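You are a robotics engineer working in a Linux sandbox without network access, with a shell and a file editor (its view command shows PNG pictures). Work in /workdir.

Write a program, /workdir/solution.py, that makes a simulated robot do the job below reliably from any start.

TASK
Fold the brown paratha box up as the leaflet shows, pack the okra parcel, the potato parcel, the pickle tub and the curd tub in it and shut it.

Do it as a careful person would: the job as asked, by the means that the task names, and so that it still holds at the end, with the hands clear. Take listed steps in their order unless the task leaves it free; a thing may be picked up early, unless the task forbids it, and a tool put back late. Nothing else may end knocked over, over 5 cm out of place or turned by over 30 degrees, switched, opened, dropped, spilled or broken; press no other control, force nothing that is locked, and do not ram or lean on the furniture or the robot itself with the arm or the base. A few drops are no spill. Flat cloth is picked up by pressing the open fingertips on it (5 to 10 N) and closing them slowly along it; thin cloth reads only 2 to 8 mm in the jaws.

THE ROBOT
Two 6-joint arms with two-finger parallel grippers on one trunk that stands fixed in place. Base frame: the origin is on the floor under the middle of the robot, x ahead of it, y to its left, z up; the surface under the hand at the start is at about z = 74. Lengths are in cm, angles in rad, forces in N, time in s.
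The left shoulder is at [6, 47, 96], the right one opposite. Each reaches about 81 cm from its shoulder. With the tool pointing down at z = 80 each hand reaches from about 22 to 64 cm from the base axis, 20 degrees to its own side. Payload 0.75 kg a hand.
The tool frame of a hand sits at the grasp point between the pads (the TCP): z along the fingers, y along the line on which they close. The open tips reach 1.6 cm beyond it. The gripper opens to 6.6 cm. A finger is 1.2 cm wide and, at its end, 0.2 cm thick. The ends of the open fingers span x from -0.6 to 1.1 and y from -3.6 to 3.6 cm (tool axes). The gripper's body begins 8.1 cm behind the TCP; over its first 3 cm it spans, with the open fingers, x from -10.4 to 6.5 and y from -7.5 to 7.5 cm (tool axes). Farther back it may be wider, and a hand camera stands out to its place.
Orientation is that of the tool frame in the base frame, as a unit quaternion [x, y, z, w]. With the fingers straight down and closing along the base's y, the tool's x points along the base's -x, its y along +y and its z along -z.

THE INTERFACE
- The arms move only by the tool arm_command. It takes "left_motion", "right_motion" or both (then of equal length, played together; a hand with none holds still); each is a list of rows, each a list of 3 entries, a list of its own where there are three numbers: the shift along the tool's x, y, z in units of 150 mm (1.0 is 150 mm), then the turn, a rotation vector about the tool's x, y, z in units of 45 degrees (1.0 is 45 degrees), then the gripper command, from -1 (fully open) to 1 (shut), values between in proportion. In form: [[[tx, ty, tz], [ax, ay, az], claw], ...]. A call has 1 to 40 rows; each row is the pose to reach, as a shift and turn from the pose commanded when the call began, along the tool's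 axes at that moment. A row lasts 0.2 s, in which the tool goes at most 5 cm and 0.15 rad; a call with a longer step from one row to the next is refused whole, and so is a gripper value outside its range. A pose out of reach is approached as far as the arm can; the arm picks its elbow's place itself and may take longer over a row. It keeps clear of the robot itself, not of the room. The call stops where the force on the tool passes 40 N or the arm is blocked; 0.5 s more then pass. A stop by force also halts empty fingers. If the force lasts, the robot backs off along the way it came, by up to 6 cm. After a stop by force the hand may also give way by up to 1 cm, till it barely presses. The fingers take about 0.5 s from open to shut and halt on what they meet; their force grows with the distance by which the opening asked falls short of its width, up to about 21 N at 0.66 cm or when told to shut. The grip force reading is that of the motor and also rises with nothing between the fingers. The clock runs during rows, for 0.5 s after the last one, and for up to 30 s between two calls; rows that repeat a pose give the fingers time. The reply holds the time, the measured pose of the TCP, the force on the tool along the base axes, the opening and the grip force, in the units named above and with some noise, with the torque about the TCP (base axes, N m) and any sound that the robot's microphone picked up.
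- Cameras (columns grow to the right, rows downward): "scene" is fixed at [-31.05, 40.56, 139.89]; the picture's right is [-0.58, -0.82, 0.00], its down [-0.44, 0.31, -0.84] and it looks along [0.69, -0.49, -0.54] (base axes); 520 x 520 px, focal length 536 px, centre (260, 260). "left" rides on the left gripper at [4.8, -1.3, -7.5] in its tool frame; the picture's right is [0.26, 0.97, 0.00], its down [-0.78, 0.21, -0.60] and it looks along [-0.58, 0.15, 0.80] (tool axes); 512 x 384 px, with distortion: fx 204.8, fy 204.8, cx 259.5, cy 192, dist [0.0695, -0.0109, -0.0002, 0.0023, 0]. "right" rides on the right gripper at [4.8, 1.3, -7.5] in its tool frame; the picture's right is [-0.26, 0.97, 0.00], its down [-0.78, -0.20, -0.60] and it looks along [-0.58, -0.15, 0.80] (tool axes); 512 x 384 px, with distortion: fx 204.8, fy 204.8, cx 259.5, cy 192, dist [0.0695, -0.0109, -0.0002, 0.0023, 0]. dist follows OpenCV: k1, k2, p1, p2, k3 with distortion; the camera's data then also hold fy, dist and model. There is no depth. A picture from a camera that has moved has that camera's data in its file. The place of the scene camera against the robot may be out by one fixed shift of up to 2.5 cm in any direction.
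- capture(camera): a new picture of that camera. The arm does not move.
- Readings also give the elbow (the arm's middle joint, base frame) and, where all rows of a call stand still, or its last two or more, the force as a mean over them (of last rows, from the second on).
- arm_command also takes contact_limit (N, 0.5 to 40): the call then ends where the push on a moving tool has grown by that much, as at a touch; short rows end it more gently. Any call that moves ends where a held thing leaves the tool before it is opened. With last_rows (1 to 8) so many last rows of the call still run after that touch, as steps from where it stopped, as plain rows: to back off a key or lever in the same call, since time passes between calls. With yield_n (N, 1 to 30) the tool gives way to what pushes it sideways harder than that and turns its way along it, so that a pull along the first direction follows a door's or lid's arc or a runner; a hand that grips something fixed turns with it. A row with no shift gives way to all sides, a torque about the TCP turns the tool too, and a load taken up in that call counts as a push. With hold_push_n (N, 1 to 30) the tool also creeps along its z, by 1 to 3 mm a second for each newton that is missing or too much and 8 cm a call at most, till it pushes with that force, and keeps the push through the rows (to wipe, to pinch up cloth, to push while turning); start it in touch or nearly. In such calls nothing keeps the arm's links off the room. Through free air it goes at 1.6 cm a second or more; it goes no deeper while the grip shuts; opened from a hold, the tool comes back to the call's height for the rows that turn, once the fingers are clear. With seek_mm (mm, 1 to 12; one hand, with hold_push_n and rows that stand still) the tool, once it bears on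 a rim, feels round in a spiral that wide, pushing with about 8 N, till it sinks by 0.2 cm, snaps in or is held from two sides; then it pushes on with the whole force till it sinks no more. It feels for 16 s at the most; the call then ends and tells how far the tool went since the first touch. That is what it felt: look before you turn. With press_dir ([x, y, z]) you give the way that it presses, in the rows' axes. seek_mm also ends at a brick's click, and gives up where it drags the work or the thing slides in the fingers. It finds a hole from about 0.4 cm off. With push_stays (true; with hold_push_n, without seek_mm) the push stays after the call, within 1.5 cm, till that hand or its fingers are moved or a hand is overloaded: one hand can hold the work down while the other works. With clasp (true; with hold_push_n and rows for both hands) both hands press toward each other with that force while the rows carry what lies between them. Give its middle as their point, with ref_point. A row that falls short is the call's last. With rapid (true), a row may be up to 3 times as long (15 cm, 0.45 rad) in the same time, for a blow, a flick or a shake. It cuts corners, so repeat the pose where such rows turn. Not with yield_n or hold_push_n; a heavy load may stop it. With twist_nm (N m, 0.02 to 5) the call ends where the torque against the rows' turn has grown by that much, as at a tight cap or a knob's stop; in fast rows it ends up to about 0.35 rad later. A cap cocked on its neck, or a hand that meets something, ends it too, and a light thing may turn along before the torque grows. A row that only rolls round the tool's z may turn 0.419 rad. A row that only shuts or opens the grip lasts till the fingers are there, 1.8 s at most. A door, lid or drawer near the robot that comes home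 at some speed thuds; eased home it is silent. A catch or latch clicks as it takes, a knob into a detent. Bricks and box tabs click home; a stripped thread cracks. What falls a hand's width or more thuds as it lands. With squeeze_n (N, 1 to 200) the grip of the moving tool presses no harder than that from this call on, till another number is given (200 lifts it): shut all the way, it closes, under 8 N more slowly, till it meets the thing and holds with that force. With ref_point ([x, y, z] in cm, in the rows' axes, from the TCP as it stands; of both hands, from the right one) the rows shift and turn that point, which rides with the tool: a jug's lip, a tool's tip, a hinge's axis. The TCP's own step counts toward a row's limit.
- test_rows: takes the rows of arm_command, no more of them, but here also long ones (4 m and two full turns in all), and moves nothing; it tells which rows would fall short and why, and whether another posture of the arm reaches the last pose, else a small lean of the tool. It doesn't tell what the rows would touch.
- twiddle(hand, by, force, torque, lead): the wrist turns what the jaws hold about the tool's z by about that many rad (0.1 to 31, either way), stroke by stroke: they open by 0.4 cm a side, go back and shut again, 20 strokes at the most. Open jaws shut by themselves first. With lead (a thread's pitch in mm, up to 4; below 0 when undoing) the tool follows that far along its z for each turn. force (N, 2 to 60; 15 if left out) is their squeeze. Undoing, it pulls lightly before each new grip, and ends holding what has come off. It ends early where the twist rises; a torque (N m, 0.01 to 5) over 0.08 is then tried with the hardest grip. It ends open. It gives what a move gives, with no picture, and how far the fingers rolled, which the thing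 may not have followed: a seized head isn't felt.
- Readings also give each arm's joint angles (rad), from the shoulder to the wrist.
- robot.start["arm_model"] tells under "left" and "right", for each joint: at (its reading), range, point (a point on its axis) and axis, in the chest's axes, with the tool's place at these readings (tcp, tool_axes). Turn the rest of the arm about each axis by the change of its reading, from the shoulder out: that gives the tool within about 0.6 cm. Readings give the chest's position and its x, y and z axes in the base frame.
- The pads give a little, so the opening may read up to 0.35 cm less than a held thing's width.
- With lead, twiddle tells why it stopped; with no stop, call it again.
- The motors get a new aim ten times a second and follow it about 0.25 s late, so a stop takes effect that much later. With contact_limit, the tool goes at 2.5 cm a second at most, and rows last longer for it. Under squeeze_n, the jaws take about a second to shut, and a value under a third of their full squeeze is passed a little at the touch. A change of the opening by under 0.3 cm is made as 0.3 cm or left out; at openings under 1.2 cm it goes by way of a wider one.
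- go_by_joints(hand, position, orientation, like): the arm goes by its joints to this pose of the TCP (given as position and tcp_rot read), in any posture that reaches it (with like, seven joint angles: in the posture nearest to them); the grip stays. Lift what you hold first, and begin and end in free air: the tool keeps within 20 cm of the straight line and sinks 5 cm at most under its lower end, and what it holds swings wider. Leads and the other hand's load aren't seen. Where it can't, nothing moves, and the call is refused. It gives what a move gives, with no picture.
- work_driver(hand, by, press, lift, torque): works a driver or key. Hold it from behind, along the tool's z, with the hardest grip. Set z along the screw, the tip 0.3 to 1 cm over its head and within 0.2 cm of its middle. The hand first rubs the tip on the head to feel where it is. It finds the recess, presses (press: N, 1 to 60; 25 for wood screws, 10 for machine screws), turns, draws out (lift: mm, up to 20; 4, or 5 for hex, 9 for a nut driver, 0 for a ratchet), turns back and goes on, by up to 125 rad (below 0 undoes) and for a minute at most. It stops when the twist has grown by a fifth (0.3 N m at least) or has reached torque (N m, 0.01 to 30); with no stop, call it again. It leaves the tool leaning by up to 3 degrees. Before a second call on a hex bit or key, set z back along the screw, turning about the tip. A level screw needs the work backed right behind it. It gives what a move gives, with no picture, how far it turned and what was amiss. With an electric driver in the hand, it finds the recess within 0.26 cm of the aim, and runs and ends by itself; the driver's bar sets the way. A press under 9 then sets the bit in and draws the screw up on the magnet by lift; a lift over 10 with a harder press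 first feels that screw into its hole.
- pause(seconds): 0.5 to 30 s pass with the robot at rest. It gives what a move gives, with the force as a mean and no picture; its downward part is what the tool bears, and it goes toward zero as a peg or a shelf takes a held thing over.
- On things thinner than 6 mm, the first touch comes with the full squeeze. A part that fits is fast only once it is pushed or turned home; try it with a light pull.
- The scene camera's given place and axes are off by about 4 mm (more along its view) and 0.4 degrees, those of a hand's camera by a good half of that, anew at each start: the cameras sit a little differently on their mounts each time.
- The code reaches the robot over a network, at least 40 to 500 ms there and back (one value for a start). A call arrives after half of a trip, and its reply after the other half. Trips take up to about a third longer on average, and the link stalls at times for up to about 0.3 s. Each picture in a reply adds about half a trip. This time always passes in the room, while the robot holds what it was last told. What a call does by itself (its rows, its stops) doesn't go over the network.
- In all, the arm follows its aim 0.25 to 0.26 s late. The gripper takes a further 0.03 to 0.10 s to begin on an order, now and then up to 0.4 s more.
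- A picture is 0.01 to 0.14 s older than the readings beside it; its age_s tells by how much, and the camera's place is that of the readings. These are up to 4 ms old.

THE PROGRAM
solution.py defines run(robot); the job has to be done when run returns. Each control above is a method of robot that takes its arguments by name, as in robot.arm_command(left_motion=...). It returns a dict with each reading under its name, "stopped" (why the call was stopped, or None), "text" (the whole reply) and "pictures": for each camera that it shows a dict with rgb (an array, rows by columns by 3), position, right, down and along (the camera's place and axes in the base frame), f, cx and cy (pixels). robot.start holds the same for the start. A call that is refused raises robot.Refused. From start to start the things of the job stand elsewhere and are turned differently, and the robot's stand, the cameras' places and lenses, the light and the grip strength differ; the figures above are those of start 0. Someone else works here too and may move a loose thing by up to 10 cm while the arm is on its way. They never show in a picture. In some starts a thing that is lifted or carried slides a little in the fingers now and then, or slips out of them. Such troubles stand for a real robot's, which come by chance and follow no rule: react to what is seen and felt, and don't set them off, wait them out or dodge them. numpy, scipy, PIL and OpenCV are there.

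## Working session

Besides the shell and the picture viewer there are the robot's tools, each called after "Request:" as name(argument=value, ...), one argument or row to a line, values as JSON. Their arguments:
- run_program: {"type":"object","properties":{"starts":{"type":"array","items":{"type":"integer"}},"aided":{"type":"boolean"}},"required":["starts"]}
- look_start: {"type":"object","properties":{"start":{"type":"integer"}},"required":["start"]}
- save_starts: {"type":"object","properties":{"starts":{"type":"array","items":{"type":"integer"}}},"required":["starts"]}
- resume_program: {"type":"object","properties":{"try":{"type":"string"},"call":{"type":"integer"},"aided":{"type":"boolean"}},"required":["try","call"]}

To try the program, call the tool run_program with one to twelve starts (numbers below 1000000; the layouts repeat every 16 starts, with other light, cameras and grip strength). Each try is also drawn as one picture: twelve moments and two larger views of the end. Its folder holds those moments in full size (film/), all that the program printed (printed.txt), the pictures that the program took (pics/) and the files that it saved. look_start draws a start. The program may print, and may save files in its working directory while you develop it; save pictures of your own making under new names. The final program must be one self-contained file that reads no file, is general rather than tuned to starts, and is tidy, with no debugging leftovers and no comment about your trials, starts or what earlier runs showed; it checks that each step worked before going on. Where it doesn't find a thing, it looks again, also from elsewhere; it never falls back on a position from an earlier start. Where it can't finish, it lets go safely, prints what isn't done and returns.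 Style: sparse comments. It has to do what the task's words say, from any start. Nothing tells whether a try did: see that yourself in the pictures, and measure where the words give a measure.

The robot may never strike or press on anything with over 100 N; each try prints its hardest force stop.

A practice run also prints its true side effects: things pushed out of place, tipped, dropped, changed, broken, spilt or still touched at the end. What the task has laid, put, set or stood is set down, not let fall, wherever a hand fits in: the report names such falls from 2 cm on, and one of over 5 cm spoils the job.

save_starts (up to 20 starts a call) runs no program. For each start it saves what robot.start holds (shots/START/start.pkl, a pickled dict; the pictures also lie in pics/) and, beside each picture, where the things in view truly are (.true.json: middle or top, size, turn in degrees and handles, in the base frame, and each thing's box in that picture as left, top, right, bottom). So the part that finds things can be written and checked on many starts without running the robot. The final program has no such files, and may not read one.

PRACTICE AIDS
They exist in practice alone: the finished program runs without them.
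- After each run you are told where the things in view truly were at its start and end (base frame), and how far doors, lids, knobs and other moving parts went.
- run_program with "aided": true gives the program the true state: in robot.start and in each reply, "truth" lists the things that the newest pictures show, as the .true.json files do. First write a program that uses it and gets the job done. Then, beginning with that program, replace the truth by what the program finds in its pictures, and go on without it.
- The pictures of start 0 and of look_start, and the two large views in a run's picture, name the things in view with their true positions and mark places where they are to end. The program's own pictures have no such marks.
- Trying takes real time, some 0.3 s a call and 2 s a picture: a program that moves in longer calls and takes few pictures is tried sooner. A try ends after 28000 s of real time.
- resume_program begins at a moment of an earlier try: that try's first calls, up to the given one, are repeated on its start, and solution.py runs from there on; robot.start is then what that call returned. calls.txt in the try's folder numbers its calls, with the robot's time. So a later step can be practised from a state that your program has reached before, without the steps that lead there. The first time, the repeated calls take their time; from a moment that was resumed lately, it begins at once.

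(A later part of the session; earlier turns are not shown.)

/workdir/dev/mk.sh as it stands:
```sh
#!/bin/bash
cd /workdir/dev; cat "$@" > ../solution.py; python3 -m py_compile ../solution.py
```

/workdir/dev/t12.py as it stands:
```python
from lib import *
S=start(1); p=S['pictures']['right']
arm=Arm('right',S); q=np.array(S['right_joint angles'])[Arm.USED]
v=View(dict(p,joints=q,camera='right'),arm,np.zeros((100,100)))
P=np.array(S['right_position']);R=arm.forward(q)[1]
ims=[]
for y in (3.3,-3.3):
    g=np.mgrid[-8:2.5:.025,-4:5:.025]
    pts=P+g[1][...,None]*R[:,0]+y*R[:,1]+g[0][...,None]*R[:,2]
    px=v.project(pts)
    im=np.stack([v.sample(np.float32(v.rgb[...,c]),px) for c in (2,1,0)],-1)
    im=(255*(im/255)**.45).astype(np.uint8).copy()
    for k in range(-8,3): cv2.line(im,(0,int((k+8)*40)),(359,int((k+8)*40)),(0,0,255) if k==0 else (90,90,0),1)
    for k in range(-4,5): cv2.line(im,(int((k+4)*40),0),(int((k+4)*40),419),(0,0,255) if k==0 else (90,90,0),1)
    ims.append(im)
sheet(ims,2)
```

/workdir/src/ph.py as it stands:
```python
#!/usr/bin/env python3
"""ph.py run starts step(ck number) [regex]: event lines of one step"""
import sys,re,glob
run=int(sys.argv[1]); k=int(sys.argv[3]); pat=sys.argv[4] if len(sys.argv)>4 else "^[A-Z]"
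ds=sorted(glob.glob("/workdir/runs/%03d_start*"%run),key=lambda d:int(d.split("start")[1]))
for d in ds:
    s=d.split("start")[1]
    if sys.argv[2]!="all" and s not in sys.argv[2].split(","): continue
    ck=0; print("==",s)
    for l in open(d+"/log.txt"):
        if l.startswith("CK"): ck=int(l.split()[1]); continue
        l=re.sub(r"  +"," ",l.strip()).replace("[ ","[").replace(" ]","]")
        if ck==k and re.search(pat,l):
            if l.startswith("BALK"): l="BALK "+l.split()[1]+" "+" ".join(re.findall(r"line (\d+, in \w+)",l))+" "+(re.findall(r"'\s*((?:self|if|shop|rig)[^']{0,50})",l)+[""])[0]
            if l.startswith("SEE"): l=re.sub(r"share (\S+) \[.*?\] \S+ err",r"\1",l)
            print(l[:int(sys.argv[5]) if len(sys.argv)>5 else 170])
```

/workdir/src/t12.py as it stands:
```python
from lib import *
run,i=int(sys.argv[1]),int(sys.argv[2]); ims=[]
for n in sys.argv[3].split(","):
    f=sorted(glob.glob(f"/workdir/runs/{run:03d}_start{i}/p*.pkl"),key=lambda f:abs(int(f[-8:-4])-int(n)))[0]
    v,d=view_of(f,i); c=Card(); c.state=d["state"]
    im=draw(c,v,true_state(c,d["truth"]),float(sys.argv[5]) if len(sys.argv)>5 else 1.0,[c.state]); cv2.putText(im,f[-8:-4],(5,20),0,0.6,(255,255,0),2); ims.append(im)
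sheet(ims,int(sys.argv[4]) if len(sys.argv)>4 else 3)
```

```bash
cd /workdir/src; ./ph.py 65 5 2 '^(BALK|SEE|PLAN|FAIL)' 150; ./ph.py 65 5 3 '^(BALK|SEE|PLAN|FAIL)' 150 | head -4;  ./ph.py 65 3 2 '^(BALK|SEE|PLAN|FAIL)' 150; ./folds.py 65 all 3,4
```

```text
== 5
PLAN 172 turn in the right front ear here (0, 1) slack 2.0 room 3.9
SEE 174 r 0.98 [-0.19 -0.1] -0.8 lbe=0/-16 rfe=2/-10 rbe=0/-10
SEE 187 r 0.78 [-1.08 0.15] -1.5 lbe=0/-16 rs=80/70 rfe=76/78 rbe=0/-9
PLAN 187 turn in the left front ear here (0, 1) slack 2.0 room 4.3
SEE 189 r 0.94 [0.19 -0.27] 0.3 lbe=-0/-16 rs=80/70 rbe=0/-9
SEE 201 r 0.71 [0.68 -0.28] -1.2 ls=81/73 lfe=71/70 lbe=-0/-11 rs=80/70 rbe=0/-9
PLAN 201 turn in the right back ear here (0, 1) slack 2.0 room 6.7
SEE 203 r 0.92 [0.62 -0.21] -1.5 ls=81/73 lbe=-0/-11 rs=81/70 rbe=-1/-8
BALK 204 1185, in do 791, in go self.go(*(pose((2.7, 1.8), height, (-1.9, -2.9))[1] fo
PLAN 206 turn in the right back ear here (0, 1) slack 2.0 room 6.6
SEE 208 r 0.96 [0.47 -0.14] -0.4 ls=81/73 lbe=-0/-13 rs=84/64 rbe=-3/-7
BALK 209 1185, in do 791, in go self.go(*(pose((2.7, 1.8), height, (-1.9, -2.9))[1] fo
PLAN 211 turn in the right back ear here (0, 1) slack 2.0 room 6.6
SEE 213 r 0.76 [-2.11 0.83] 4.6 ls=81/73 lbe=-0/-13 rs=85/64 rbe=20/-7
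SEE 226 r 0.67 [0.31 -1.15] -2.5 ls=81/76 lbe=-0/-12 rs=85/65 rbe=70/73
SEE 228 r 0.83 [0.13 -0.51] -0.9 lbe=-0/-12 rs=89/65 rbe=71/73
SEE 230 r 0.84 [0.07 -0.25] -0.4 lbe=-0/-12 rs=88/65
PLAN 230 turn in the left back ear here (0, 1) slack 2.0 room 5.5
SEE 232 r 0.89 [0.28 -0.11] -0.8 lbe=1/-12 rs=88/65
SEE 247 r 0.69 [1.01 -0.25] -1.6 ls=78/66 lbe=76/76 rs=88/65
SEE 249 r 0.82 [0.16 -0.52] 0.5 ls=77/66 lbe=79/76 rs=91/65
SEE 251 r 0.75 [0.76 -0.32] -0.8 ls=76/66 rs=91/65
== 5
PLAN 251 fold the inner wall here (0, -2) slack 2.0 room 6.3
SEE 253 r 0.81 [0.53 -0.07] 1.0 ls=75/66 rs=94/65
SEE 267 r 0.83 [0.01 0.06] 0.1 iw=15/12 ls=75/66 rs=94/65
== 3
PLAN 233 turn in the right front ear here (0, 1) slack 2.0 room 2.6
SEE 235 r 0.93 [-0.2 -0.63] -1.2 lfe=-20/-39 lbe=1/-42 rfe=2/-10 rbe=0/-10
SEE 249 r 0.98 [-0.12 -0.54] -0.6 lfe=-20/-37 lbe=1/-42 rs=83/71 rfe=72/76 rbe=0/-8
PLAN 249 turn in the left front ear here (0, 1) slack 2.0 room 2.2
SEE 251 r 0.86 [0.04 -0.73] -1.0 lfe=-20/-37 lbe=1/-42 rs=83/71 rbe=0/-8
SEE 264 r 0.72 [0.72 -0.65] -1.7 ls=88/78 lfe=75/73 lbe=1/-17 rs=83/71 rbe=0/-8
PLAN 264 turn in the left back ear here (0, 1) slack 2.0 room 1.2
SEE 266 r 0.77 [0.03 -0.57] -0.2 ls=88/78 lbe=1/-17 rs=83/71 rbe=0/-8
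SEE 280 r 0.80 [-0.24 -1.18] -0.2 ls=88/75 lbe=73/70 rs=83/72 rbe=0/-8
PLAN 280 turn in the right back ear here (0, 1) slack 0.7 room 1.7
SEE 282 r 0.95 [0.3 -0.69] -1.8 ls=88/75 rs=83/72 rbe=-0/-8
BALK 283 1185, in do 791, in go self.go(*(pose((2.7, 1.8), height, (-1.9, -2.9))[1] fo
PLAN 285 turn in the right back ear here (0, 1) slack 0.9 room 0.7
SEE 287 r 0.91 [0.36 -0.58] -1.1 ls=88/75 rs=84/67 rbe=-3/-7
BALK 288 1185, in do 791, in go self.go(*(pose((2.7, 1.8), height, (-1.9, -2.9))[1] fo
PLAN 290 turn in the right back ear here (0, 1) slack 0.9 room 0.5
SEE 292 r 0.95 [0.08 -0.45] -0.9 ls=88/77 rs=84/61 rbe=-2/-8
BALK 293 1185, in do 791, in go self.go(*(pose((2.7, 1.8), height, (-1.9, -2.9))[1] fo
PLAN 295 turn in the right back ear here (0, 1) slack 1.2 room -1.5 -> [40. -30.5 -8.02] (0, 0, 1)
SEE 297 r 0.83 [0.28 -0.73] 0.1 ls=84/78 rs=84/63 rbe=-2/-8
SEE 308 r 0.95 [0.17 -0.48] -1.2 ls=84/90 rs=86/64 rbe=-2/-8
BALK 309 1185, in do 791, in go self.go(*(pose((2.7, 1.8), height, (-1.9, -2.9))[1] fo
FAIL 311 ears Trouble('could not turn in the right back ear')
BALK 311 1764, in easiest_first 1005, in carry_out shop.carry_out(work)
== 0 iw@285[k0 i1.1 d0.32] 0/0>51/40>16 | iw@297[k0 i1.2 d1.61] 16/17>67/62>28 | iw@309[k0 i2.0 d2.68] 28/27>88/85>44 | iw@324[k0 i3.2 d4.02] 46/42>151/151>80 | fw@345[k0 i0.5 d0.21] 0/0>51/45>10 | fw@359[k0 i0.9 d1.41] 13/9>61/47>20
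== 2 iw@239[k0 i1.0 d0.20] 0/0>51/36>11 | iw@252[k0 i1.0 d1.40] 15/11>63/54>24 | iw@263[k0 i1.7 d2.35] 26/24>80/69>33 | iw@275[k0 i2.2 d3.10] 35/33>152/157>87 | fw@299[k0 i0.7 d0.18] 0/0>51/49>20 | fw@312[k0 i1.2 d2.09] 21/20>66/58>26
== 3 iw@321[k0 i1.0 d0.26] 0/-4>0/0>0 | iw@333[k0 i1.0 d0.17] 0/-5>0/0>0 | iw@345[k0 i0.7 d0.13] 0/-5>0/0>0 | iw@360[k10 i0.8 d0.19] 0/-3>0/0>0 | iw@372[k10 i0.6 d0.18] 0/-3>0/0>0 | iw@385[k10 i0.6 d0.19] 0/-3>0/0>0 | iw@397[k10 i0.7 d0.14] 0/-4>0/0>0 | iw@409[k0 i1.2 d0.18] 0/-6>0/0>0 | iw@421[k20 i0.6 d0.13] 0/-3>0/0>0 | iw@431[k10 i0.8 d0.19] 0/-4>0/0>0 | BALK434 | fw@449[k10 i-1.3 d-0.04] 0/0>-/0>0 | fw@461[k0 i-0.6 d0.07] 0/0>-/0>0 | fw@476[k0 i-1.1 d-0.10] 0/0>-/0>0 | fw@488[k0 i-1.7 d-0.09] 0/0>-/0>0 | fw@503[k10 i-1.1 d-0.10] 0/0>-/0>0 | fw@520[k0 i-1.2 d-0.12] 0/0>-/0>0 | fw@535[k0 i-1.0 d-0.11] 0/0>-/0>0 | fw@548[k0 i-1.0 d0.02] 0/0>-/0>0 | fw@563[k10 i-1.4 d-0.12] 0/0>-/0>0 | BALK564
== 4 iw@307[k0 i1.1 d0.26] 0/0>39/23>6 | iw@320[k0 i0.8 d0.98] 10/6>58/40>16 | iw@336[k0 i1.5 d1.94] 20/16>74/52>23 | iw@349[k0 i2.0 d2.76] 30/23>87/86>44 | iw@361[k0 i2.9 d3.82] 44/44>152/156>88 | fw@385[k0 i0.7 d0.23] 0/0>51/44>18 | fw@398[k0 i1.0 d1.74] 17/18>62/58>27
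== 5 iw@261[k0 i0.8 d0.28] 0/0>51/36>12 | iw@274[k0 i1.3 d1.51] 15/12>69/54>23 | iw@290[k0 i1.9 d2.31] 25/21>85/72>34 | iw@304[k0 i2.4 d3.26] 38/32>152/150>80 | fw@328[k0 i0.2 d0.16] 0/0>51/48>17 | fw@344[k0 i0.8 d1.77] 19/18>58/53>24
== 6 iw@346[k0 i1.1 d0.34] 0/0>51/41>16 | iw@358[k0 i1.8 d1.90] 18/13>72/62>28 | iw@371[k0 i2.4 d2.94] 31/26>91/90>47 | iw@387[k0 i3.1 d4.09] 47/47>152/152>83 | fw@410[k0 i0.7 d0.31] 0/0>51/46>20 | fw@422[k0 i1.4 d2.19] 20/18>68/54>24
== 7 iw@245[k0 i0.5 d0.21] 0/0>-/0>0 | iw@254[k0 i0.8 d0.41] 0/0>51/36>13 | iw@267[k0 i1.3 d1.62] 15/13>69/54>24 | iw@280[k0 i2.1 d2.57] 26/22>77/66>56 | BALK286 | iw@300[k0 i2.0 d3.14] 33/29>87/82>40 | iw@313[k0 i2.7 d3.84] 43/40>151/154>82 | fw@336[k0 i0.5 d0.29] 0/0>51/44>18 | fw@348[k0 i1.1 d1.95] 18/17>66/56>25
== 8 iw@310[k0 i1.1 d0.28] 0/0>51/42>15 | iw@324[k0 i1.6 d1.89] 20/15>77/68>32 | iw@336[k0 i2.3 d3.25] 36/32>153/150>84 | fw@360[k0 i0.5 d0.21] 0/0>51/46>19 | fw@372[k0 i1.2 d2.02] 20/18>68/55>26
== 9 
== 10 iw@230[k10 i0.8 d0.15] 0/0>51/43>16 | iw@243[k10 i1.2 d1.50] 17/16>68/54>23 | iw@258[k0 i1.7 d1.89] 20/22>80/80>38 | iw@271[k0 i2.5 d3.42] 39/36>138/148>80 | iw@289[k0 i3.3 d5.32] 79/82>151/152>66 | iw@304[k10 i3.1 d4.71] 62/66>152/153>88 | fw@326[k0 i0.7 d0.17] 0/0>51/48>20
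== 11 iw@251[k0 i0.7 d0.37] 0/0>51/42>16 | iw@265[k0 i1.9 d1.84] 18/15>84/60>30 | iw@279[k0 i2.4 d3.22] 35/25>80/49>30 | iw@293[k0 i2.0 d3.24] 36/30>90/83>42 | iw@305[k0 i3.1 d3.98] 46/41>151/143>77 | fw@327[k0 i0.5 d0.21] 0/0>51/46>17 | fw@340[k0 i1.1 d1.74] 17/14>65/53>24
== 13 iw@342[k0 i0.9 d0.22] 0/0>51/37>14 | iw@352[k0 i1.1 d1.56] 16/15>67/60>27 | iw@365[k0 i1.6 d2.53] 28/27>79/75>37 | iw@377[k0 i2.5 d3.38] 38/37>152/155>85 | fw@400[k0 i0.8 d0.20] 0/0>51/44>19 | fw@414[k0 i0.9 d1.89] 19/19>61/55>24
```

```bash
cd /workdir/src; ./lg.py 65 3 313 335 fw,wt,iw | cut -c1-170; ./lg.py 65 3 401 411 fw,wt,iw | cut -c1-170; ./lg.py 65 2 231 243 fw,wt,iw | cut -c1-170
```

```text
SEE 313 r share 0.83 [ 38.4 -29.47] -12 err [ 0.1 -0.57] -0.3 ls=84/90 rs=86/61 rbe=-2/-7
314 r5 -0.7,17.5,2.5 e0.5,0.2,0.3 F-1,-3,1 g6.55/0  | 38.2,-28.9 -12 1
315 r1 -1.2,17.1,2.1 e0.0,-0.2,-0.0 F0,0,2 g6.55/0  | 38.2,-28.9 -12 1
316 r1 -1.1,17.2,2.0 e0.0,-0.1,-0.1 F3,3,-1 g6.55/0  | 38.1,-28.9 -12 1
317 r1 -1.0,17.1,2.0 e-0.1,-0.2,-0.1 F0,0,-2 g6.55/0  | 38.0,-28.9 -12 1
318 r2 -1.0,17.2,1.4 e0.0,-0.0,-0.2 F-2,-2,7 g6.55/0  | 38.0,-28.9 -12 1
319 r2 -0.9,17.3,1.4 e0.0,-0.0,-0.2 F-1,0,12 g6.55/0  | 38.0,-28.9 -12 1 wt=2
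320 r1 -1.0,17.2,1.4 e0.0,-0.0,-0.2 F4,7,17 g6.52/0  | 38.0,-28.9 -12 wt=2
321 r3 -0.9,17.1,1.4 e0.0,-0.0,-0.2 F3,5,16 g6.22/9  | 38.0,-28.9 -12 1 iw=-4 wt=4
TAKE 321 inner wall rest 0 inside 1.0 depth 0.26 skew 0
322 r5 -0.9,16.3,1.8 e-0.0,-0.6,-0.3 F3,7,21 g5.24/0  | 37.9,-29.0 -12 iw=-3 wt=5 MOVED leaflet [63.6, -26.8, 87.3] y-79 t0
BEND 322 to 0
323 r12 -0.8,15.9,15.6 e-0.0,-0.2,0.0 F1,2,-3 g6.52/0  | 37.8,-29.1 -12 1
SEE 324 r share 0.80 [ 37.96 -29.6 ] -13 err [ 0.16 -0.6 ] -1.1 iw=-1/0 ls=85/90 rs=86/63 rbe=-2/-7
PLAN 324 fold the inner wall here (0, 0) slack 1.6 room 2.9
325 r5 1.1,17.1,2.7 e0.3,0.0,0.5 F0,-0,2 g6.52/0  | 37.7,-28.9 -13 1
326 r1 0.7,16.9,1.9 e-0.2,-0.2,-0.2 F-2,-3,1 g6.52/0  | 37.6,-28.9 -13 1
327 r1 1.0,17.2,2.0 e-0.1,0.0,-0.1 F-4,-6,1 g6.52/0  | 37.5,-28.9 -13 1
328 r1 1.2,17.4,1.9 e0.2,0.2,-0.2 F3,4,-2 g6.52/0  | 37.5,-28.9 -13 1
329 r2 0.9,17.2,1.4 e0.1,0.0,-0.1 F0,2,11 g6.55/1  | 37.4,-28.9 -14 1 wt=1
330 r2 0.9,17.2,1.4 e0.1,-0.0,-0.2 F-1,-1,17 g6.52/0  | 37.4,-28.9 -14 iw=-1 wt=3
331 r1 0.9,17.2,1.4 e0.0,0.0,-0.2 F1,2,21 g6.55/0  | 37.4,-28.9 -14 iw=-2 wt=4
332 r1 0.9,17.2,1.4 e0.1,-0.0,-0.2 F1,3,19 g6.55/1  | 37.4,-28.9 -14 iw=-2 wt=4
333 r3 0.9,17.0,1.5 e0.1,-0.0,-0.2 F2,3,18 g6.3/7  | 37.4,-28.9 -14 1 iw=-5 wt=6
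TAKE 333 inner wall rest 0 inside 1.0 depth 0.17 skew 0
334 r5 0.9,16.3,1.9 e0.1,-0.4,-0.3 F2,7,24 g5.52/0  | 37.4,-28.9 -14 iw=-3 wt=6
BEND 334 to 0
335 r11 1.0,15.8,14.9 e0.1,-0.1,-0.6 F1,2,-3 g6.52/0  | 37.3,-28.9 -14 1 MOVED leaflet [63.5, -27.0, 87.3] y-79 t0
401 r5 2.5,17.4,2.4 e-0.2,0.1,0.2 F0,0,2 g6.5/0  | 35.4,-31.3 -15 1
402 r1 2.9,17.1,2.1 e0.1,-0.1,-0.0 F-4,-4,1 g6.5/0  | 35.3,-31.3 -15 1
403 r1 2.9,17.2,2.1 e0.0,0.1,-0.0 F1,3,-0 g6.5/0  | 35.3,-31.2 -15 1
404 r1 2.9,17.1,2.0 e0.1,-0.0,-0.1 F2,4,-2 g6.5/0  | 35.3,-31.2 -15 1
405 r2 2.7,17.0,1.5 e-0.1,-0.2,-0.1 F-0,-0,8 g6.5/0  | 35.3,-31.3 -15 1 iw=-1 wt=2
406 r2 2.7,16.9,1.4 e-0.1,-0.3,-0.2 F-1,-1,15 g6.5/0  | 35.3,-31.3 -15 iw=-3 wt=4
407 r1 2.7,16.9,1.4 e-0.1,-0.2,-0.2 F2,3,18 g6.5/0  | 35.3,-31.3 -15 iw=-3 wt=4
408 r1 2.7,16.9,1.4 e-0.1,-0.2,-0.2 F1,3,18 g6.5/0  | 35.3,-31.3 -15 iw=-3 wt=4
409 r3 2.7,16.9,1.5 e-0.1,-0.2,-0.2 F3,5,17 g6.44/8  | 35.3,-31.3 -15 1 iw=-6 wt=6
TAKE 409 inner wall rest 0 inside 1.2 depth 0.18 skew 0
410 r5 2.6,16.4,2.0 e-0.2,-0.5,-0.3 F3,6,22 g5.68/0  | 35.2,-31.6 -15 iw=-4 wt=5 MOVED leaflet [62.8, -28.7, 87.3] y-74 t0
BEND 410 to 0
411 r11 2.8,16.0,15.4 e-0.0,-0.1,-0.1 F1,1,-2 g6.5/0  | 35.2,-31.6 -15 1
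231 r5 -1.3,17.6,1.7 e-0.1,-0.4,-0.4 F-1,-1,5 g6.55/0  | 39.1,-34.2 -3 
232 r1 -1.4,18.0,1.7 e-0.1,0.0,-0.4 F1,1,-2 g6.56/0  | 39.1,-34.2 -3 
233 r1 -1.4,17.9,2.0 e-0.1,-0.1,-0.1 F-0,0,-2 g6.56/0  | 39.1,-34.2 -3 
234 r1 -1.2,18.0,2.2 e0.1,0.0,0.1 F4,5,-3 g6.56/0  | 39.1,-34.2 -3 
235 r2 -1.1,18.0,1.7 e0.1,0.1,0.1 F1,1,2 g6.56/0  | 39.1,-34.2 -3 
236 r2 -1.2,17.9,1.4 e0.1,-0.0,-0.1 F-2,-1,9 g6.56/0  | 39.1,-34.2 -3 
237 r1 -1.2,17.9,1.4 e0.1,-0.0,-0.2 F5,4,12 g6.54/0  | 39.1,-34.2 -3 
238 r1 -1.2,17.9,1.4 e0.0,-0.0,-0.2 F5,5,11 g6.53/0  | 39.1,-34.2 -3 
239 r3 -1.2,17.7,1.4 e0.0,-0.1,-0.2 F5,4,12 g6.23/9  | 39.1,-34.2 -3 
TAKE 239 inner wall rest 0 inside 1.0 depth 0.20 skew 0
240 r5 -1.3,17.3,2.0 e-0.1,-0.2,-0.2 F4,9,16 g6.18/10  | 39.1,-34.3 -3 iw=7 wt=7
241 r4 -1.3,16.9,2.5 e-0.0,-0.2,-0.1 F3,5,18 g6.09/9  | 39.1,-34.3 -3 iw=14 wt=13
242 r4 -1.4,16.7,2.8 e-0.2,-0.2,-0.2 F3,7,14 g5.58/7  | 39.0,-34.7 -3 iw=24 wt=12
243 r4 -1.1,16.3,2.9 e-0.2,-0.1,-0.3 F1,6,25 g5.2/8  | 39.0,-34.7 -2 iw=36 wt=10
BEND 243 to 51
```

```bash
cd /workdir/src; grep -n "MOVED leaflet" ../runs/065_start*/log.txt | sed -E 's/.*start([0-9]+)\/log.txt:[0-9]+:([0-9]+) .*MOVED leaflet/\1 \2/' | awk '{c[$1]++} c[$1]<4' | cut -c1-80; ./lg.py 65 3 281 312 rs,rbe | cut -c1-150; python3 t12.py 65 3 282,297,308,313 2 1.2
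```

```text
0 206 [65.7, -27.2, 87.3] y-83 t0
13 819 [71.4, -27.2, 87.3] y-87 t0
3 296 [66.4, -32.8, 87.3] y-86 t0
3 299 [66.6, -32.8, 87.3] y-85 t0
3 301 [65.0, -28.2, 87.3] y-82 t0
6 267 [65.2, -18.5, 87.3] y-100 t0
6 269 [65.4, -18.5, 87.3] y-101 t0
6 321 [67.3, -18.2, 87.3] y-97 t0
281 r16 -9.3,-10.6,16.1 e0.1,0.1,0.3 F3,1,-0 g6.52/0  | 39.4,-31.7 -13 rbe=-8 rs=72
SEE 282 r share 0.95 [ 39.7 -32.39] -15 err [ 0.3 -0.69] -1.8 ls=88/75 rs=83/72 rbe=-0/-8
283 r5 -9.6,-9.6,5.7 e-0.3,0.1,3.0 F-3,0,6 g6.58/1 STOP5:force | 39.4,-31.8 -14 rbe=-7 rs=64
BALK 283 [' File "solution.py", line 1185, in do', ' self.go(*(pose((2.7, 1.8), height, (-1.9, -2.9))[1] for height in (7, 1.0)), squeeze_n=200)', ' ~
284 r3 -9.6,-9.7,5.9 e0.0,-0.1,0.1 F-1,1,-3 g6.52/0  | 39.4,-31.8 -14 rbe=-7 rs=66
285 r3 -9.3,-9.5,11.5 e0.1,-0.1,0.4 F-1,0,-3 g6.52/0  | 39.4,-31.8 -14 rbe=-7 rs=67
PLAN 285 turn in the right back ear here (0, 1) slack 0.9 room 0.7
286 r2 -9.1,-10.1,16.2 e0.1,-0.3,0.4 F0,0,-3 g6.52/0  | 39.4,-31.8 -14 rbe=-7 rs=67
SEE 287 r share 0.91 [ 39.76 -32.38] -15 err [ 0.36 -0.58] -1.1 ls=88/75 rs=84/67 rbe=-3/-7
288 r5 -11.4,-10.0,5.0 e-0.5,-0.4,2.2 F2,-0,-3 g6.52/0 STOP5:force | 41.2,-32.6 -16 1 rbe=-6 rs=52
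BALK 288 [' File "solution.py", line 1185, in do', ' self.go(*(pose((2.7, 1.8), height, (-1.9, -2.9))[1] for height in (7, 1.0)), squeeze_n=200)', ' ~
289 r3 -11.1,-10.3,5.0 e-0.0,-0.0,0.0 F0,1,-4 g6.52/0  | 41.1,-32.5 -17 1 rbe=-8 rs=58
290 r4 -10.9,-10.2,11.5 e-0.1,-0.1,0.4 F-1,1,-3 g6.52/0  | 41.0,-32.4 -17 1 rbe=-8 rs=60
PLAN 290 turn in the right back ear here (0, 1) slack 0.9 room 0.5
291 r2 -10.2,-10.4,16.1 e-0.1,-0.2,0.3 F1,-0,-3 g6.52/0  | 40.9,-32.3 -17 1 rbe=-8 rs=60
SEE 292 r share 0.95 [ 40.98 -32.75] -18 err [ 0.08 -0.45] -0.9 ls=88/77 rs=84/61 rbe=-2/-8
293 r5 -10.3,-9.8,5.1 e-0.5,-0.0,2.3 F-1,2,-3 g6.52/0 STOP5:force | 41.2,-32.2 -17 1 rbe=-6 rs=50
BALK 293 [' File "solution.py", line 1185, in do', ' self.go(*(pose((2.7, 1.8), height, (-1.9, -2.9))[1] for height in (7, 1.0)), squeeze_n=200)', ' ~
294 r3 -9.7,-10.1,5.2 e0.0,-0.0,0.1 F1,1,-4 g6.52/0  | 40.8,-32.0 -18 1 rbe=-7 rs=52
295 r3 -8.9,-10.2,11.4 e0.1,-0.0,0.3 F0,-0,-3 g6.52/0  | 40.6,-31.8 -19 1 rbe=-7 rs=58
PLAN 295 turn in the right back ear here (0, 1) slack 1.2 room -1.5 -> [ 40. -30.5 -8.02] (0, 0, 1)
296 r20 2.6,-0.6,17.9 e-0.3,-0.1,0.4 F-2,-2,-1 g6.52/0  | 40.1,-31.4 -21 1 rbe=-8 rs=63 MOVED leaflet [66.4, -32.8, 87.3] y-86 t0
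SEE 297 r share 0.83 [ 40.38 -32.13] -21 err [ 0.28 -0.73] 0.1 ls=84/78 rs=84/63 rbe=-2/-8
298 r6 10.4,-0.4,3.1 e-0.1,-0.1,0.1 F-1,-1,2 g4.96/0  | 40.0,-31.3 -21 1 rs=63
299 r1 9.8,-0.3,2.9 e-0.1,-0.0,-0.2 F2,2,-1 g0.08/32  | 40.3,-31.4 -21 rs=64 MOVED leaflet [66.6, -32.8, 87.3] y-85 t0
300 r3 9.9,-0.3,2.9 e-0.2,-0.0,-0.2 F3,2,-1 g0.08/33  | 40.2,-31.3 -21 rs=64
301 r4 9.7,-0.3,3.2 e0.2,-0.6,0.1 F-2,-3,0 g0.11/33  | 40.2,-29.8 -12 1 rs=64 MOVED leaflet [65.0, -28.2, 87.3] y-82 t0
302 r1 9.6,-0.3,3.1 e0.3,0.2,0.0 F-2,-2,3 g0.08/33  | 40.4,-29.6 -8 1 rs=64 MOVED leaflet [64.3, -26.8, 87.3] y-80 t0
303 r1 9.8,-0.4,2.9 e-0.1,0.2,-0.1 F4,2,-0 g0.08/33  | 39.8,-29.7 -7 rs=64 MOVED leaflet [63.7, -26.6, 87.3] y-80 t0
304 r1 9.7,-0.3,2.8 e-0.2,0.2,-0.2 F5,4,1 g0.08/33  | 39.8,-29.7 -7 rs=64
305 r3 9.8,-0.2,2.8 e-0.2,0.2,-0.2 F3,2,-2 g4.96/0  | 39.7,-29.6 -8 1 rs=64
306 r2 9.8,-0.6,9.7 e-0.4,-0.1,-0.4 F0,0,-3 g4.96/0  | 39.6,-29.5 -8 1 rs=64
307 r22 -8.4,-10.7,15.8 e-0.3,0.2,0.1 F3,3,0 g6.55/0  | 39.1,-29.1 -9 1 rbe=-8 rs=64
SEE 308 r share 0.95 [ 39.27 -29.58] -10 err [ 0.17 -0.48] -1.2 ls=84/90 rs=86/64 rbe=-2/-8
309 r5 -10.1,-9.9,5.2 e-0.8,-0.1,2.4 F0,0,-2 g6.55/0 STOP5:force | 39.0,-29.0 -10 1 rbe=-7 rs=52
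BALK 309 [' File "solution.py", line 1185, in do', ' self.go(*(pose((2.7, 1.8), height, (-1.9, -2.9))[1] for height in (7, 1.0)), squeeze_n=200)', ' ~
310 r3 -9.6,-10.1,5.3 e0.0,0.0,0.0 F1,0,-3 g6.55/0  | 38.7,-28.9 -11 1 rbe=-8 rs=54
311 r3 -9.2,-9.9,11.4 e0.0,0.0,0.4 F-0,-1,-3 g6.55/0  | 38.5,-28.9 -11 1 rbe=-7 rs=58
FAIL 311 ears Trouble('could not turn in the right back ear')
BALK 311 [' File "solution.py", line 1764, in easiest_first', ' shop.carry_out(work)', ' ~~~~~~~~~~~~~~^^^^^^', ' File "solution.py", line 1005, in ca
PLAN 311 fold the inner wall here (0, -2) slack 1.7 room 2.9
312 r8 -0.8,15.9,15.8 e0.2,0.0,0.3 F-3,-4,-1 g6.55/0  | 38.3,-28.9 -12 1 rs=61
```

View /workdir/v/m.png

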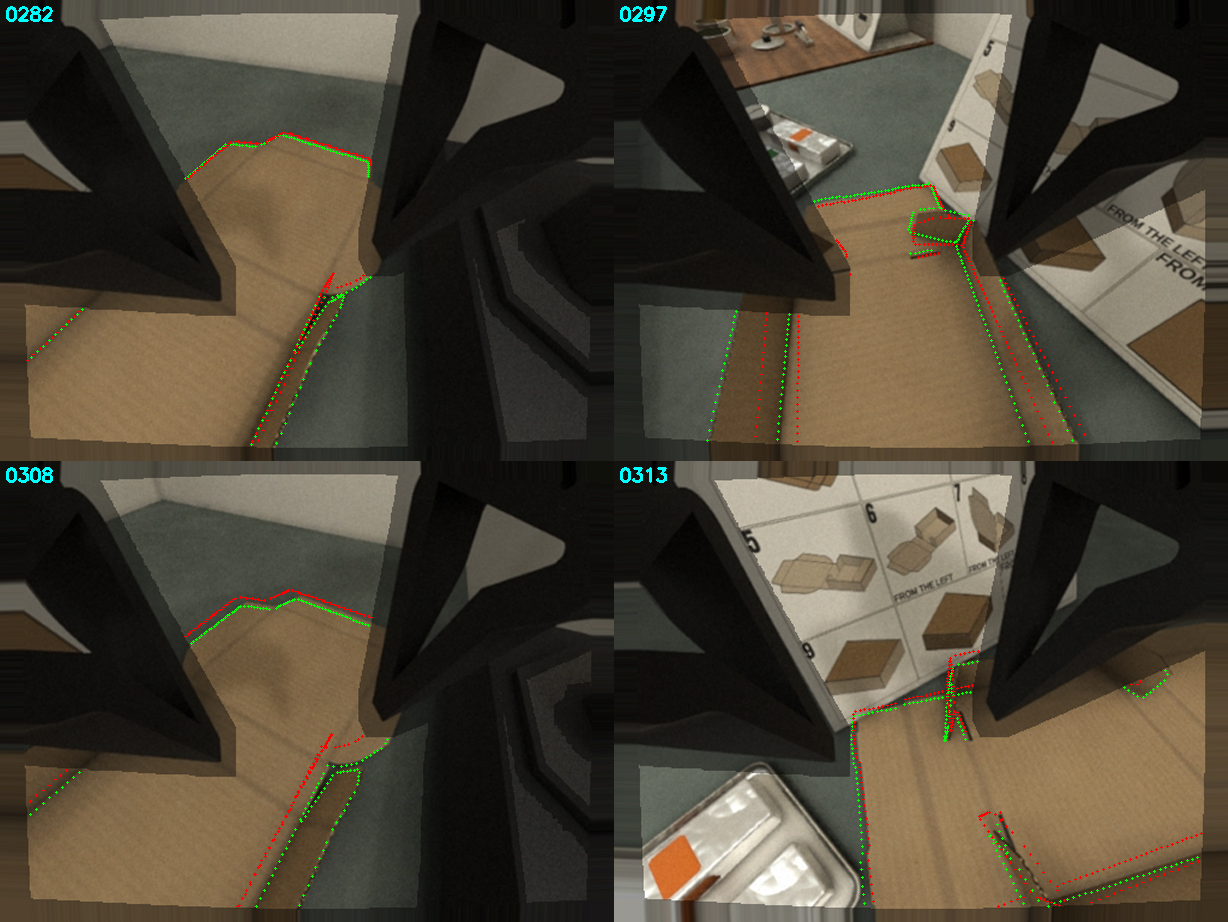

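```bash
cd /workdir; ls; wc -l src/*.py; cat src/go.sh; cat src/mk.sh
```

```text
__pycache__
dev
pics
runs
shots
solution.py
src
start0
v
    13 src/c1.py
   150 src/dbg.py
   101 src/eyes.py
    23 src/folds.py
   111 src/items.py
    56 src/job.py
   157 src/kin.py
    21 src/lg.py
    38 src/lib.py
   241 src/pack.py
    16 src/ph.py
   155 src/rig.py
    33 src/room.py
   292 src/see.py
   271 src/shop.py
    20 src/t1.py
    34 src/t10.py
    74 src/t11.py
     7 src/t12.py
    12 src/t2.py
    26 src/t3.py
    21 src/t4.py
    13 src/t5.py
    23 src/t6.py
    25 src/t7.py
    25 src/t8.py
    10 src/t9.py
   387 src/works.py
  2355 total
#!/bin/bash
# go.sh [last step] [resume glob]
cd /workdir/src
printf 'def run(robot):\n    drive(robot, %s, "%s")\n' "${1:-99}" "$2" > /tmp/runner.py
./mk.sh $(ls kin.py rig.py see.py eyes.py room.py shop.py works.py items.py pack.py job.py -U 2>/dev/null) dbg.py /tmp/runner.py
#!/bin/bash
cd /workdir/src; cat "$@" > ../solution.py; python3 -m py_compile ../solution.py
```

```bash
cd /workdir/src; cat kin.py rig.py
```

```text
import copy
import itertools
import math
import re

import cv2
import numpy as np
from scipy.ndimage import distance_transform_edt, map_coordinates
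from scipy.optimize import least_squares
from scipy.spatial.transform import Rotation

cv2.setNumThreads(1)

HANDS = ("left", "right")
UP = np.array([0.0, 0.0, 1.0])
TABLE = 74.0
TRUNK = 17.4
FULL_GAP = 6.6


def vec(*v):
    return np.array(v, float)


def unit(v):
    v = np.asarray(v, float)
    return v / np.linalg.norm(v)


def rot(v):
    return cv2.Rodrigues(np.asarray(v, float).reshape(3, 1))[0]


def rotvec(R):
    return Rotation.from_matrix(R).as_rotvec()


def rot_about(k, a):
    i, j = (k + 1) % 3, (k + 2) % 3
    R, c, s = np.zeros(np.shape(a) + (3, 3)), np.cos(a), np.sin(a)
    R[..., i, i], R[..., j, j], R[..., j, i], R[..., i, j], R[..., k, k] = c, c, s, -s, 1
    return R


def rot_y(a):
    return rot_about(1, a)


def rot_z(a):
    return rot_about(2, a)


def polar(degrees):
    return vec(math.cos(math.radians(degrees)), math.sin(math.radians(degrees)))


def wrap(a):
    return (a + math.pi) % (2 * math.pi) - math.pi


def axes(z, y):
    """Tool orientation with the fingers along z, closing as nearly as possible along y."""
    z = unit(z)
    y = unit(np.asarray(y, float) - z * np.dot(y, z))
    return np.column_stack([np.cross(y, z), y, z])


DOWN = axes(-UP, (0, 1, 0))


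class Arm:
    """Kinematics of one arm; `error` holds joint offsets, base turn and shift, camera turn and shift."""

    USED = [0, 1, 3, 4, 5, 6]
    STIFFNESS = np.array([7000.0, 24000.0, 20000.0, 12000.0, 16000.0, 3000.0])
    BODY = np.array([(x, y, z) for x, y in ((-10.4, 0), (6.5, 0), (2.5, 7.5), (2.5, -7.5), (-2.5, 7.5), (-2.5, -7.5))
                     for z in (-8.1, -12)])

    def __init__(self, hand, start):
        model = start["arm_model"][hand]
        points = np.array(model["point"])
        self.sign = -1.0 if hand == "left" else 1.0
        self.shoulder = points[1] + np.round(start["chest position"], 1)
        self.upper = np.linalg.norm(points[3] - points[1])
        self.fore = np.linalg.norm(points[5] - points[3])
        self.hand = np.linalg.norm(np.array(model["tcp"]) - points[5])
        elbow = points[3] - points[1]
        heading = self.sign * model["at"][0]
        reach = elbow[0] * math.cos(heading) + elbow[1] * math.sin(heading)
        self.crank = math.atan2(reach, elbow[2]) - model["at"][1]
        self.range = np.array(model["range"])[self.USED]
        self.error = np.zeros(18)

    def forward(self, q):
        turn = rot_z(self.sign * q[0])
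        elbow = self.shoulder + turn @ rot_y(q[1] + self.crank)[:, 2] * self.upper
        fore = turn @ rot_y(q[1] + q[2])
        R = fore @ rot_z(self.sign * q[3]) @ rot_y(q[4]) @ rot_z(self.sign * q[5])
        return elbow + fore[:, 2] * self.fore + R[:, 2] * self.hand, R

    def inverse(self, p, R, near=None):
        """Joint angles with the elbow up, and the reach that is left over."""
        d = p - R[..., 2] * self.hand - self.shoulder
        heading, slope = np.arctan2(d[..., 1], d[..., 0]), np.arctan2(np.hypot(d[..., 0], d[..., 1]), d[..., 2])
        spare = self.upper + self.fore - np.linalg.norm(d, axis=-1)
        far = self.upper + self.fore - np.maximum(spare, 0.15)
        inner = [np.arccos(np.clip((a * a + far * far - b * b) / (2 * a * far), -1, 1))
                 for a, b in ((self.upper, self.fore), (self.fore, self.upper))]
        lift, fore = slope - inner[0] - self.crank, slope + inner[1]
        W = (rot_z(heading) @ rot_y(fore)).swapaxes(-1, -2) @ R
        roll, spin = np.arctan2(W[..., 1, 2], W[..., 0, 2]), np.arctan2(W[..., 2, 1], -W[..., 2, 0])
        bend = np.arccos(np.clip(W[..., 2, 2], -1, 1))
        q = np.stack([self.sign * heading, lift, fore - lift, self.sign * roll, bend, self.sign * spin], -1)
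        if near is not None:
            flipped = np.r_[q[:3], q[3] + math.pi, -bend, q[5] + math.pi]
            q = min((near + wrap(o - near) for o in (q, flipped)), key=lambda o: np.abs(o - near).sum())
        return q, spare

    def give(self, q, force, at):
        """How far the soft joints must be driven past q to push with this force at a point of the tool."""
        p, R = self.forward(q)
        moved = [self.forward(q + d) for d in 1e-5 * np.eye(6)]
        return np.array([force @ (p1 - p + (R1 - R) @ at) for p1, R1 in moved]) / 1e-5 / self.STIFFNESS

    def true_pose(self, q, error=None):
        e = self.error if error is None else error
        p, R = self.forward(q + e[:6])
        base = rot(e[6:9])
        return self.shoulder + base @ (p - self.shoulder) + e[9:12], base @ R

    def joints_for(self, p, R, near=None):
        e = self.error
        base = rot(e[6:9])
        q, spare = self.inverse(self.shoulder + (p - e[9:12] - self.shoulder) @ base, base.T @ R,
                                None if near is None else near + e[:6])
        return q - e[:6], spare

    def off_trunk(self, p, R):
        return p[..., 0] + (R[..., 0, :] @ self.BODY.T).min(-1) - TRUNK - 0.8

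    def slack(self, p, R):
        """By about how many cm a pose is clear of the limits of the arm; takes arrays of poses too."""
        q, spare = self.joints_for(p, R)
        limits = 14 * np.minimum(q - self.range[:, 0], self.range[:, 1] - q).min(-1) - 0.2
        wrist = 12 * np.minimum(q[..., 4] - 0.3, 2.0 - np.abs(q[..., 3]))
        return np.minimum.reduce([spare - 0.3, limits, wrist, self.off_trunk(p, R)])

    def corrected(self, q, p, R, error=None):
        """The true place of a frame on the gripper that reads as (p, R) at joint angles q."""
        p0, R0 = self.forward(q)
        p1, R1 = self.true_pose(q, error)
        return p1 + R1 @ R0.T @ (p - p0), R1 @ R0.T @ R

    def camera(self, q, p, R, error=None):
        e = self.error if error is None else error
        p, R = self.corrected(q, p, R, e)
        return p + R @ e[15:18], R @ rot(e[12:15])


class Trouble(Exception):
    """A step of the job did not work."""


class Rig:
    """Moves the hands along paths given as true poses in the base frame."""

    FRICTION = np.array([0.004, 0.010, 0.009, 0.006, 0.009, 0.007])
    LEVER = np.array([45.0, 45.0, 35.0, 15.0, 25.0, 8.0])

    def __init__(self, robot):
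        self.robot = robot
        self.reading, self.clicks = robot.start, 0
        self.arms = {hand: Arm(hand, robot.start) for hand in HANDS}
        self.opening = {hand: self.gap(hand) for hand in HANDS}
        self.aim, self.target, self.lead, self.load, self.sag = {}, {}, {}, {}, {}
        for hand in HANDS:
            self.give_up(hand)

    def give_up(self, hand):
        """The robot has dropped its aim and holds the hand where it is."""
        self.aim[hand], self.target[hand] = self.read_pose(hand), self.joints(hand)
        self.lead[hand], self.load[hand], self.sag[hand] = np.zeros((3, 6))

    def joints(self, hand):
        return np.array(self.reading[hand + "_joint angles"])[Arm.USED]

    def read_pose(self, hand):
        return np.array(self.reading[hand + "_position"]), self.arms[hand].forward(self.joints(hand))[1]

    def pose(self, hand):
        return self.arms[hand].corrected(self.joints(hand), *self.read_pose(hand))

    def goal(self, hand):
        return self.arms[hand].true_pose(self.target[hand])

    def gap(self, hand):
        return self.reading[hand + "_finger_gap"]

    def squeeze(self, hand):
        return self.reading[hand + "_finger_force"]

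    def force(self, hand):
        return np.array(self.reading[hand + "_ft_force"])

    def look(self, camera):
        picture = dict(self.robot.capture(camera=camera)["pictures"][camera])
        picture["camera"] = camera
        if camera in HANDS:
            picture["joints"], picture["gap"] = self.joints(camera), self.gap(camera)
        return picture

    def last(self, hand, rows):
        return rows[-1] if rows else (self.target[hand], self.opening[hand], self.load[hand])

    def rows(self, hand, ways, step=3.5, turn=0.09, push=None, at=(0.4, 0, 1.55), after=()):
        """Joint angles, openings and loads, row by row, through (position, orientation[, opening]) waypoints."""
        arm, (q, gap, load), out = self.arms[hand], self.last(hand, after), list(after)
        p, R = arm.true_pose(q)
        for number, way in enumerate(ways):
            p1, R1 = np.asarray(way[0], float), way[1]
            gap1 = way[2] if len(way) > 2 else gap
            w = rotvec(R.T @ R1)
            n = max(1, math.ceil(max(np.linalg.norm(p1 - p) / step, np.linalg.norm(w) / turn) - 1e-6))
            for k in range(1, n + 1):
                q = arm.joints_for(p + (p1 - p) * k / n, R @ rot(w * k / n), q)[0]
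                wanted = np.zeros(6) if push is None else arm.give(q, push, np.asarray(at, float))
                load = load + (wanted - load) / (1 if number else n - k + 1)
                out.append((q, gap + (gap1 - gap) * k / n, load))
            p, R, gap = p1, R1, gap1
        return out

    def play(self, hand, rows, carrying=False, **options):
        """Sends rows, led a little to make up for the joints' friction; tells if they all ran."""
        arm = self.arms[hand]
        while rows:
            (p0, R0), motion, passed = self.aim[hand], [], []
            p, R = p0, R0
            for number, (q, gap, load) in enumerate(rows):
                lead = np.clip(self.lead[hand] + 2 * (q - self.target[hand]), -self.FRICTION, self.FRICTION)
                p1, R1 = arm.forward(q + load + lead + self.sag[hand])
                w = rotvec(R.T @ R1)
                n = 1 + int(max(np.linalg.norm(p1 - p) / 4.9, np.linalg.norm(w) / 0.145))
                if len(motion) + n > 40:
                    break
                claw = 1.0 if gap <= 0 else float(np.clip((3.3 - gap) / 3.39, -1, 1))
                for s in np.arange(1, n + 1) / n:
                    motion.append([(R0.T @ (p + s * (p1 - p) - p0) / 15).tolist(),
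                                   (rotvec(R0.T @ R @ rot(s * w)) * 4 / math.pi).tolist(), claw])
                    passed.append(number + 1)
                p, R = self.aim[hand] = p1, R1
                self.target[hand], self.opening[hand], self.load[hand], self.lead[hand] = q, gap, load, lead
            self.reading = self.robot.arm_command(**{hand + "_motion": motion}, **options)
            self.clicks += "".join(re.findall(r"heard:.*", self.reading["text"])).count("click")
            let_go = re.search(r"stopped in row (\d+).*held thing left", self.reading["text"])
            if let_go and not carrying:
                self.aim[hand] = self.read_pose(hand)
                rows = rows[passed[int(let_go[1]) - 1] - 1:]
            elif self.reading["stopped"] or hand + " hand out of reach" in self.reading["text"]:
                self.give_up(hand)
                return False
            else:
                rows = rows[passed[-1]:]
        return True

    def move(self, hand, *ways, step=3.5, turn=0.09, push=None, at=(0.4, 0, 1.55), **options):
        return self.play(hand, self.rows(hand, ways, step, turn, push, at), **options)

    def grip(self, hand, gap, **options):
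        return self.play(hand, [(self.target[hand], gap, self.load[hand])] * 3, **options)

    def go(self, hand, *ways, within=0.15, **options):
        """A move through free air that works off what friction and sag leave between the hand and its target."""
        if not self.move(hand, *ways, **options):
            return False
        for _ in range(3):
            p, R = self.pose(hand)
            if np.linalg.norm(p - ways[-1][0]) + 8 * np.linalg.norm(rotvec(R.T @ ways[-1][1])) < 2 * within:
                break
            lack = self.target[hand] - self.joints(hand)
            lack = np.clip(lack, -0.03, 0.03) * (np.abs(lack) > 0.4 * within / self.LEVER)
            self.lead[hand] = np.where(lack * self.lead[hand] < 0, 0.5 * np.sign(lack) * self.FRICTION, self.lead[hand])
            self.sag[hand] = self.sag[hand] + lack
            if not self.play(hand, [(self.target[hand], self.opening[hand], self.load[hand])]):
                return False
        return True

    def joint_rows(self, hand, p, R, gap, after=()):
        """A way through free air by the joints, which keeps the wrist from winding up; never lower than its ends."""
        arm, q0, rows = self.arms[hand], self.last(hand, after)[0], list(after)
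        q1 = arm.joints_for(np.asarray(p, float), R)[0]
        poses = [arm.forward(q0 + s * (q1 - q0)) for s in np.linspace(0, 1, 21)]
        n = math.ceil(20 * max(max(np.linalg.norm(b[0] - a[0]) / 4.2, np.linalg.norm(rotvec(a[1].T @ b[1])) / 0.12)
                               for a, b in zip(poses, poses[1:])) + 1e-6)
        low = min(poses[0][0][2], poses[-1][0][2])
        near = min(arm.off_trunk(*poses[0]), arm.off_trunk(*poses[-1]), 1)
        for k in range(1, n + 1):
            q = q0 + k / n * (q1 - q0)
            p, R = arm.forward(q)
            aside = np.maximum(vec(near - arm.off_trunk(p, R), 0, low - p[2]), 0)
            rows.append((arm.inverse(p + aside, R, q)[0], gap, np.zeros(6)))
        return rows

    def fly(self, hand, p, R, gap=FULL_GAP, over=0.0, **options):
        """Rises to the height `over`, travels and comes down again."""
        p0, R0 = self.goal(hand)
        rows = self.rows(hand, [(vec(*p0[:2], over), R0)] if p0[2] < over - 0.5 else [])
        rows = self.joint_rows(hand, vec(*p[:2], max(over, p[2])), R, gap, rows)
        return self.play(hand, self.rows(hand, [(p, R)] if p[2] < over else [], after=rows), **options)

    def park(self, hand, over=0.0):
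        place = vec(30, 38 if hand == "left" else -52, 102)
        return np.linalg.norm(self.goal(hand)[0] - place) < 2 or self.fly(hand, place, DOWN, over=over)
```

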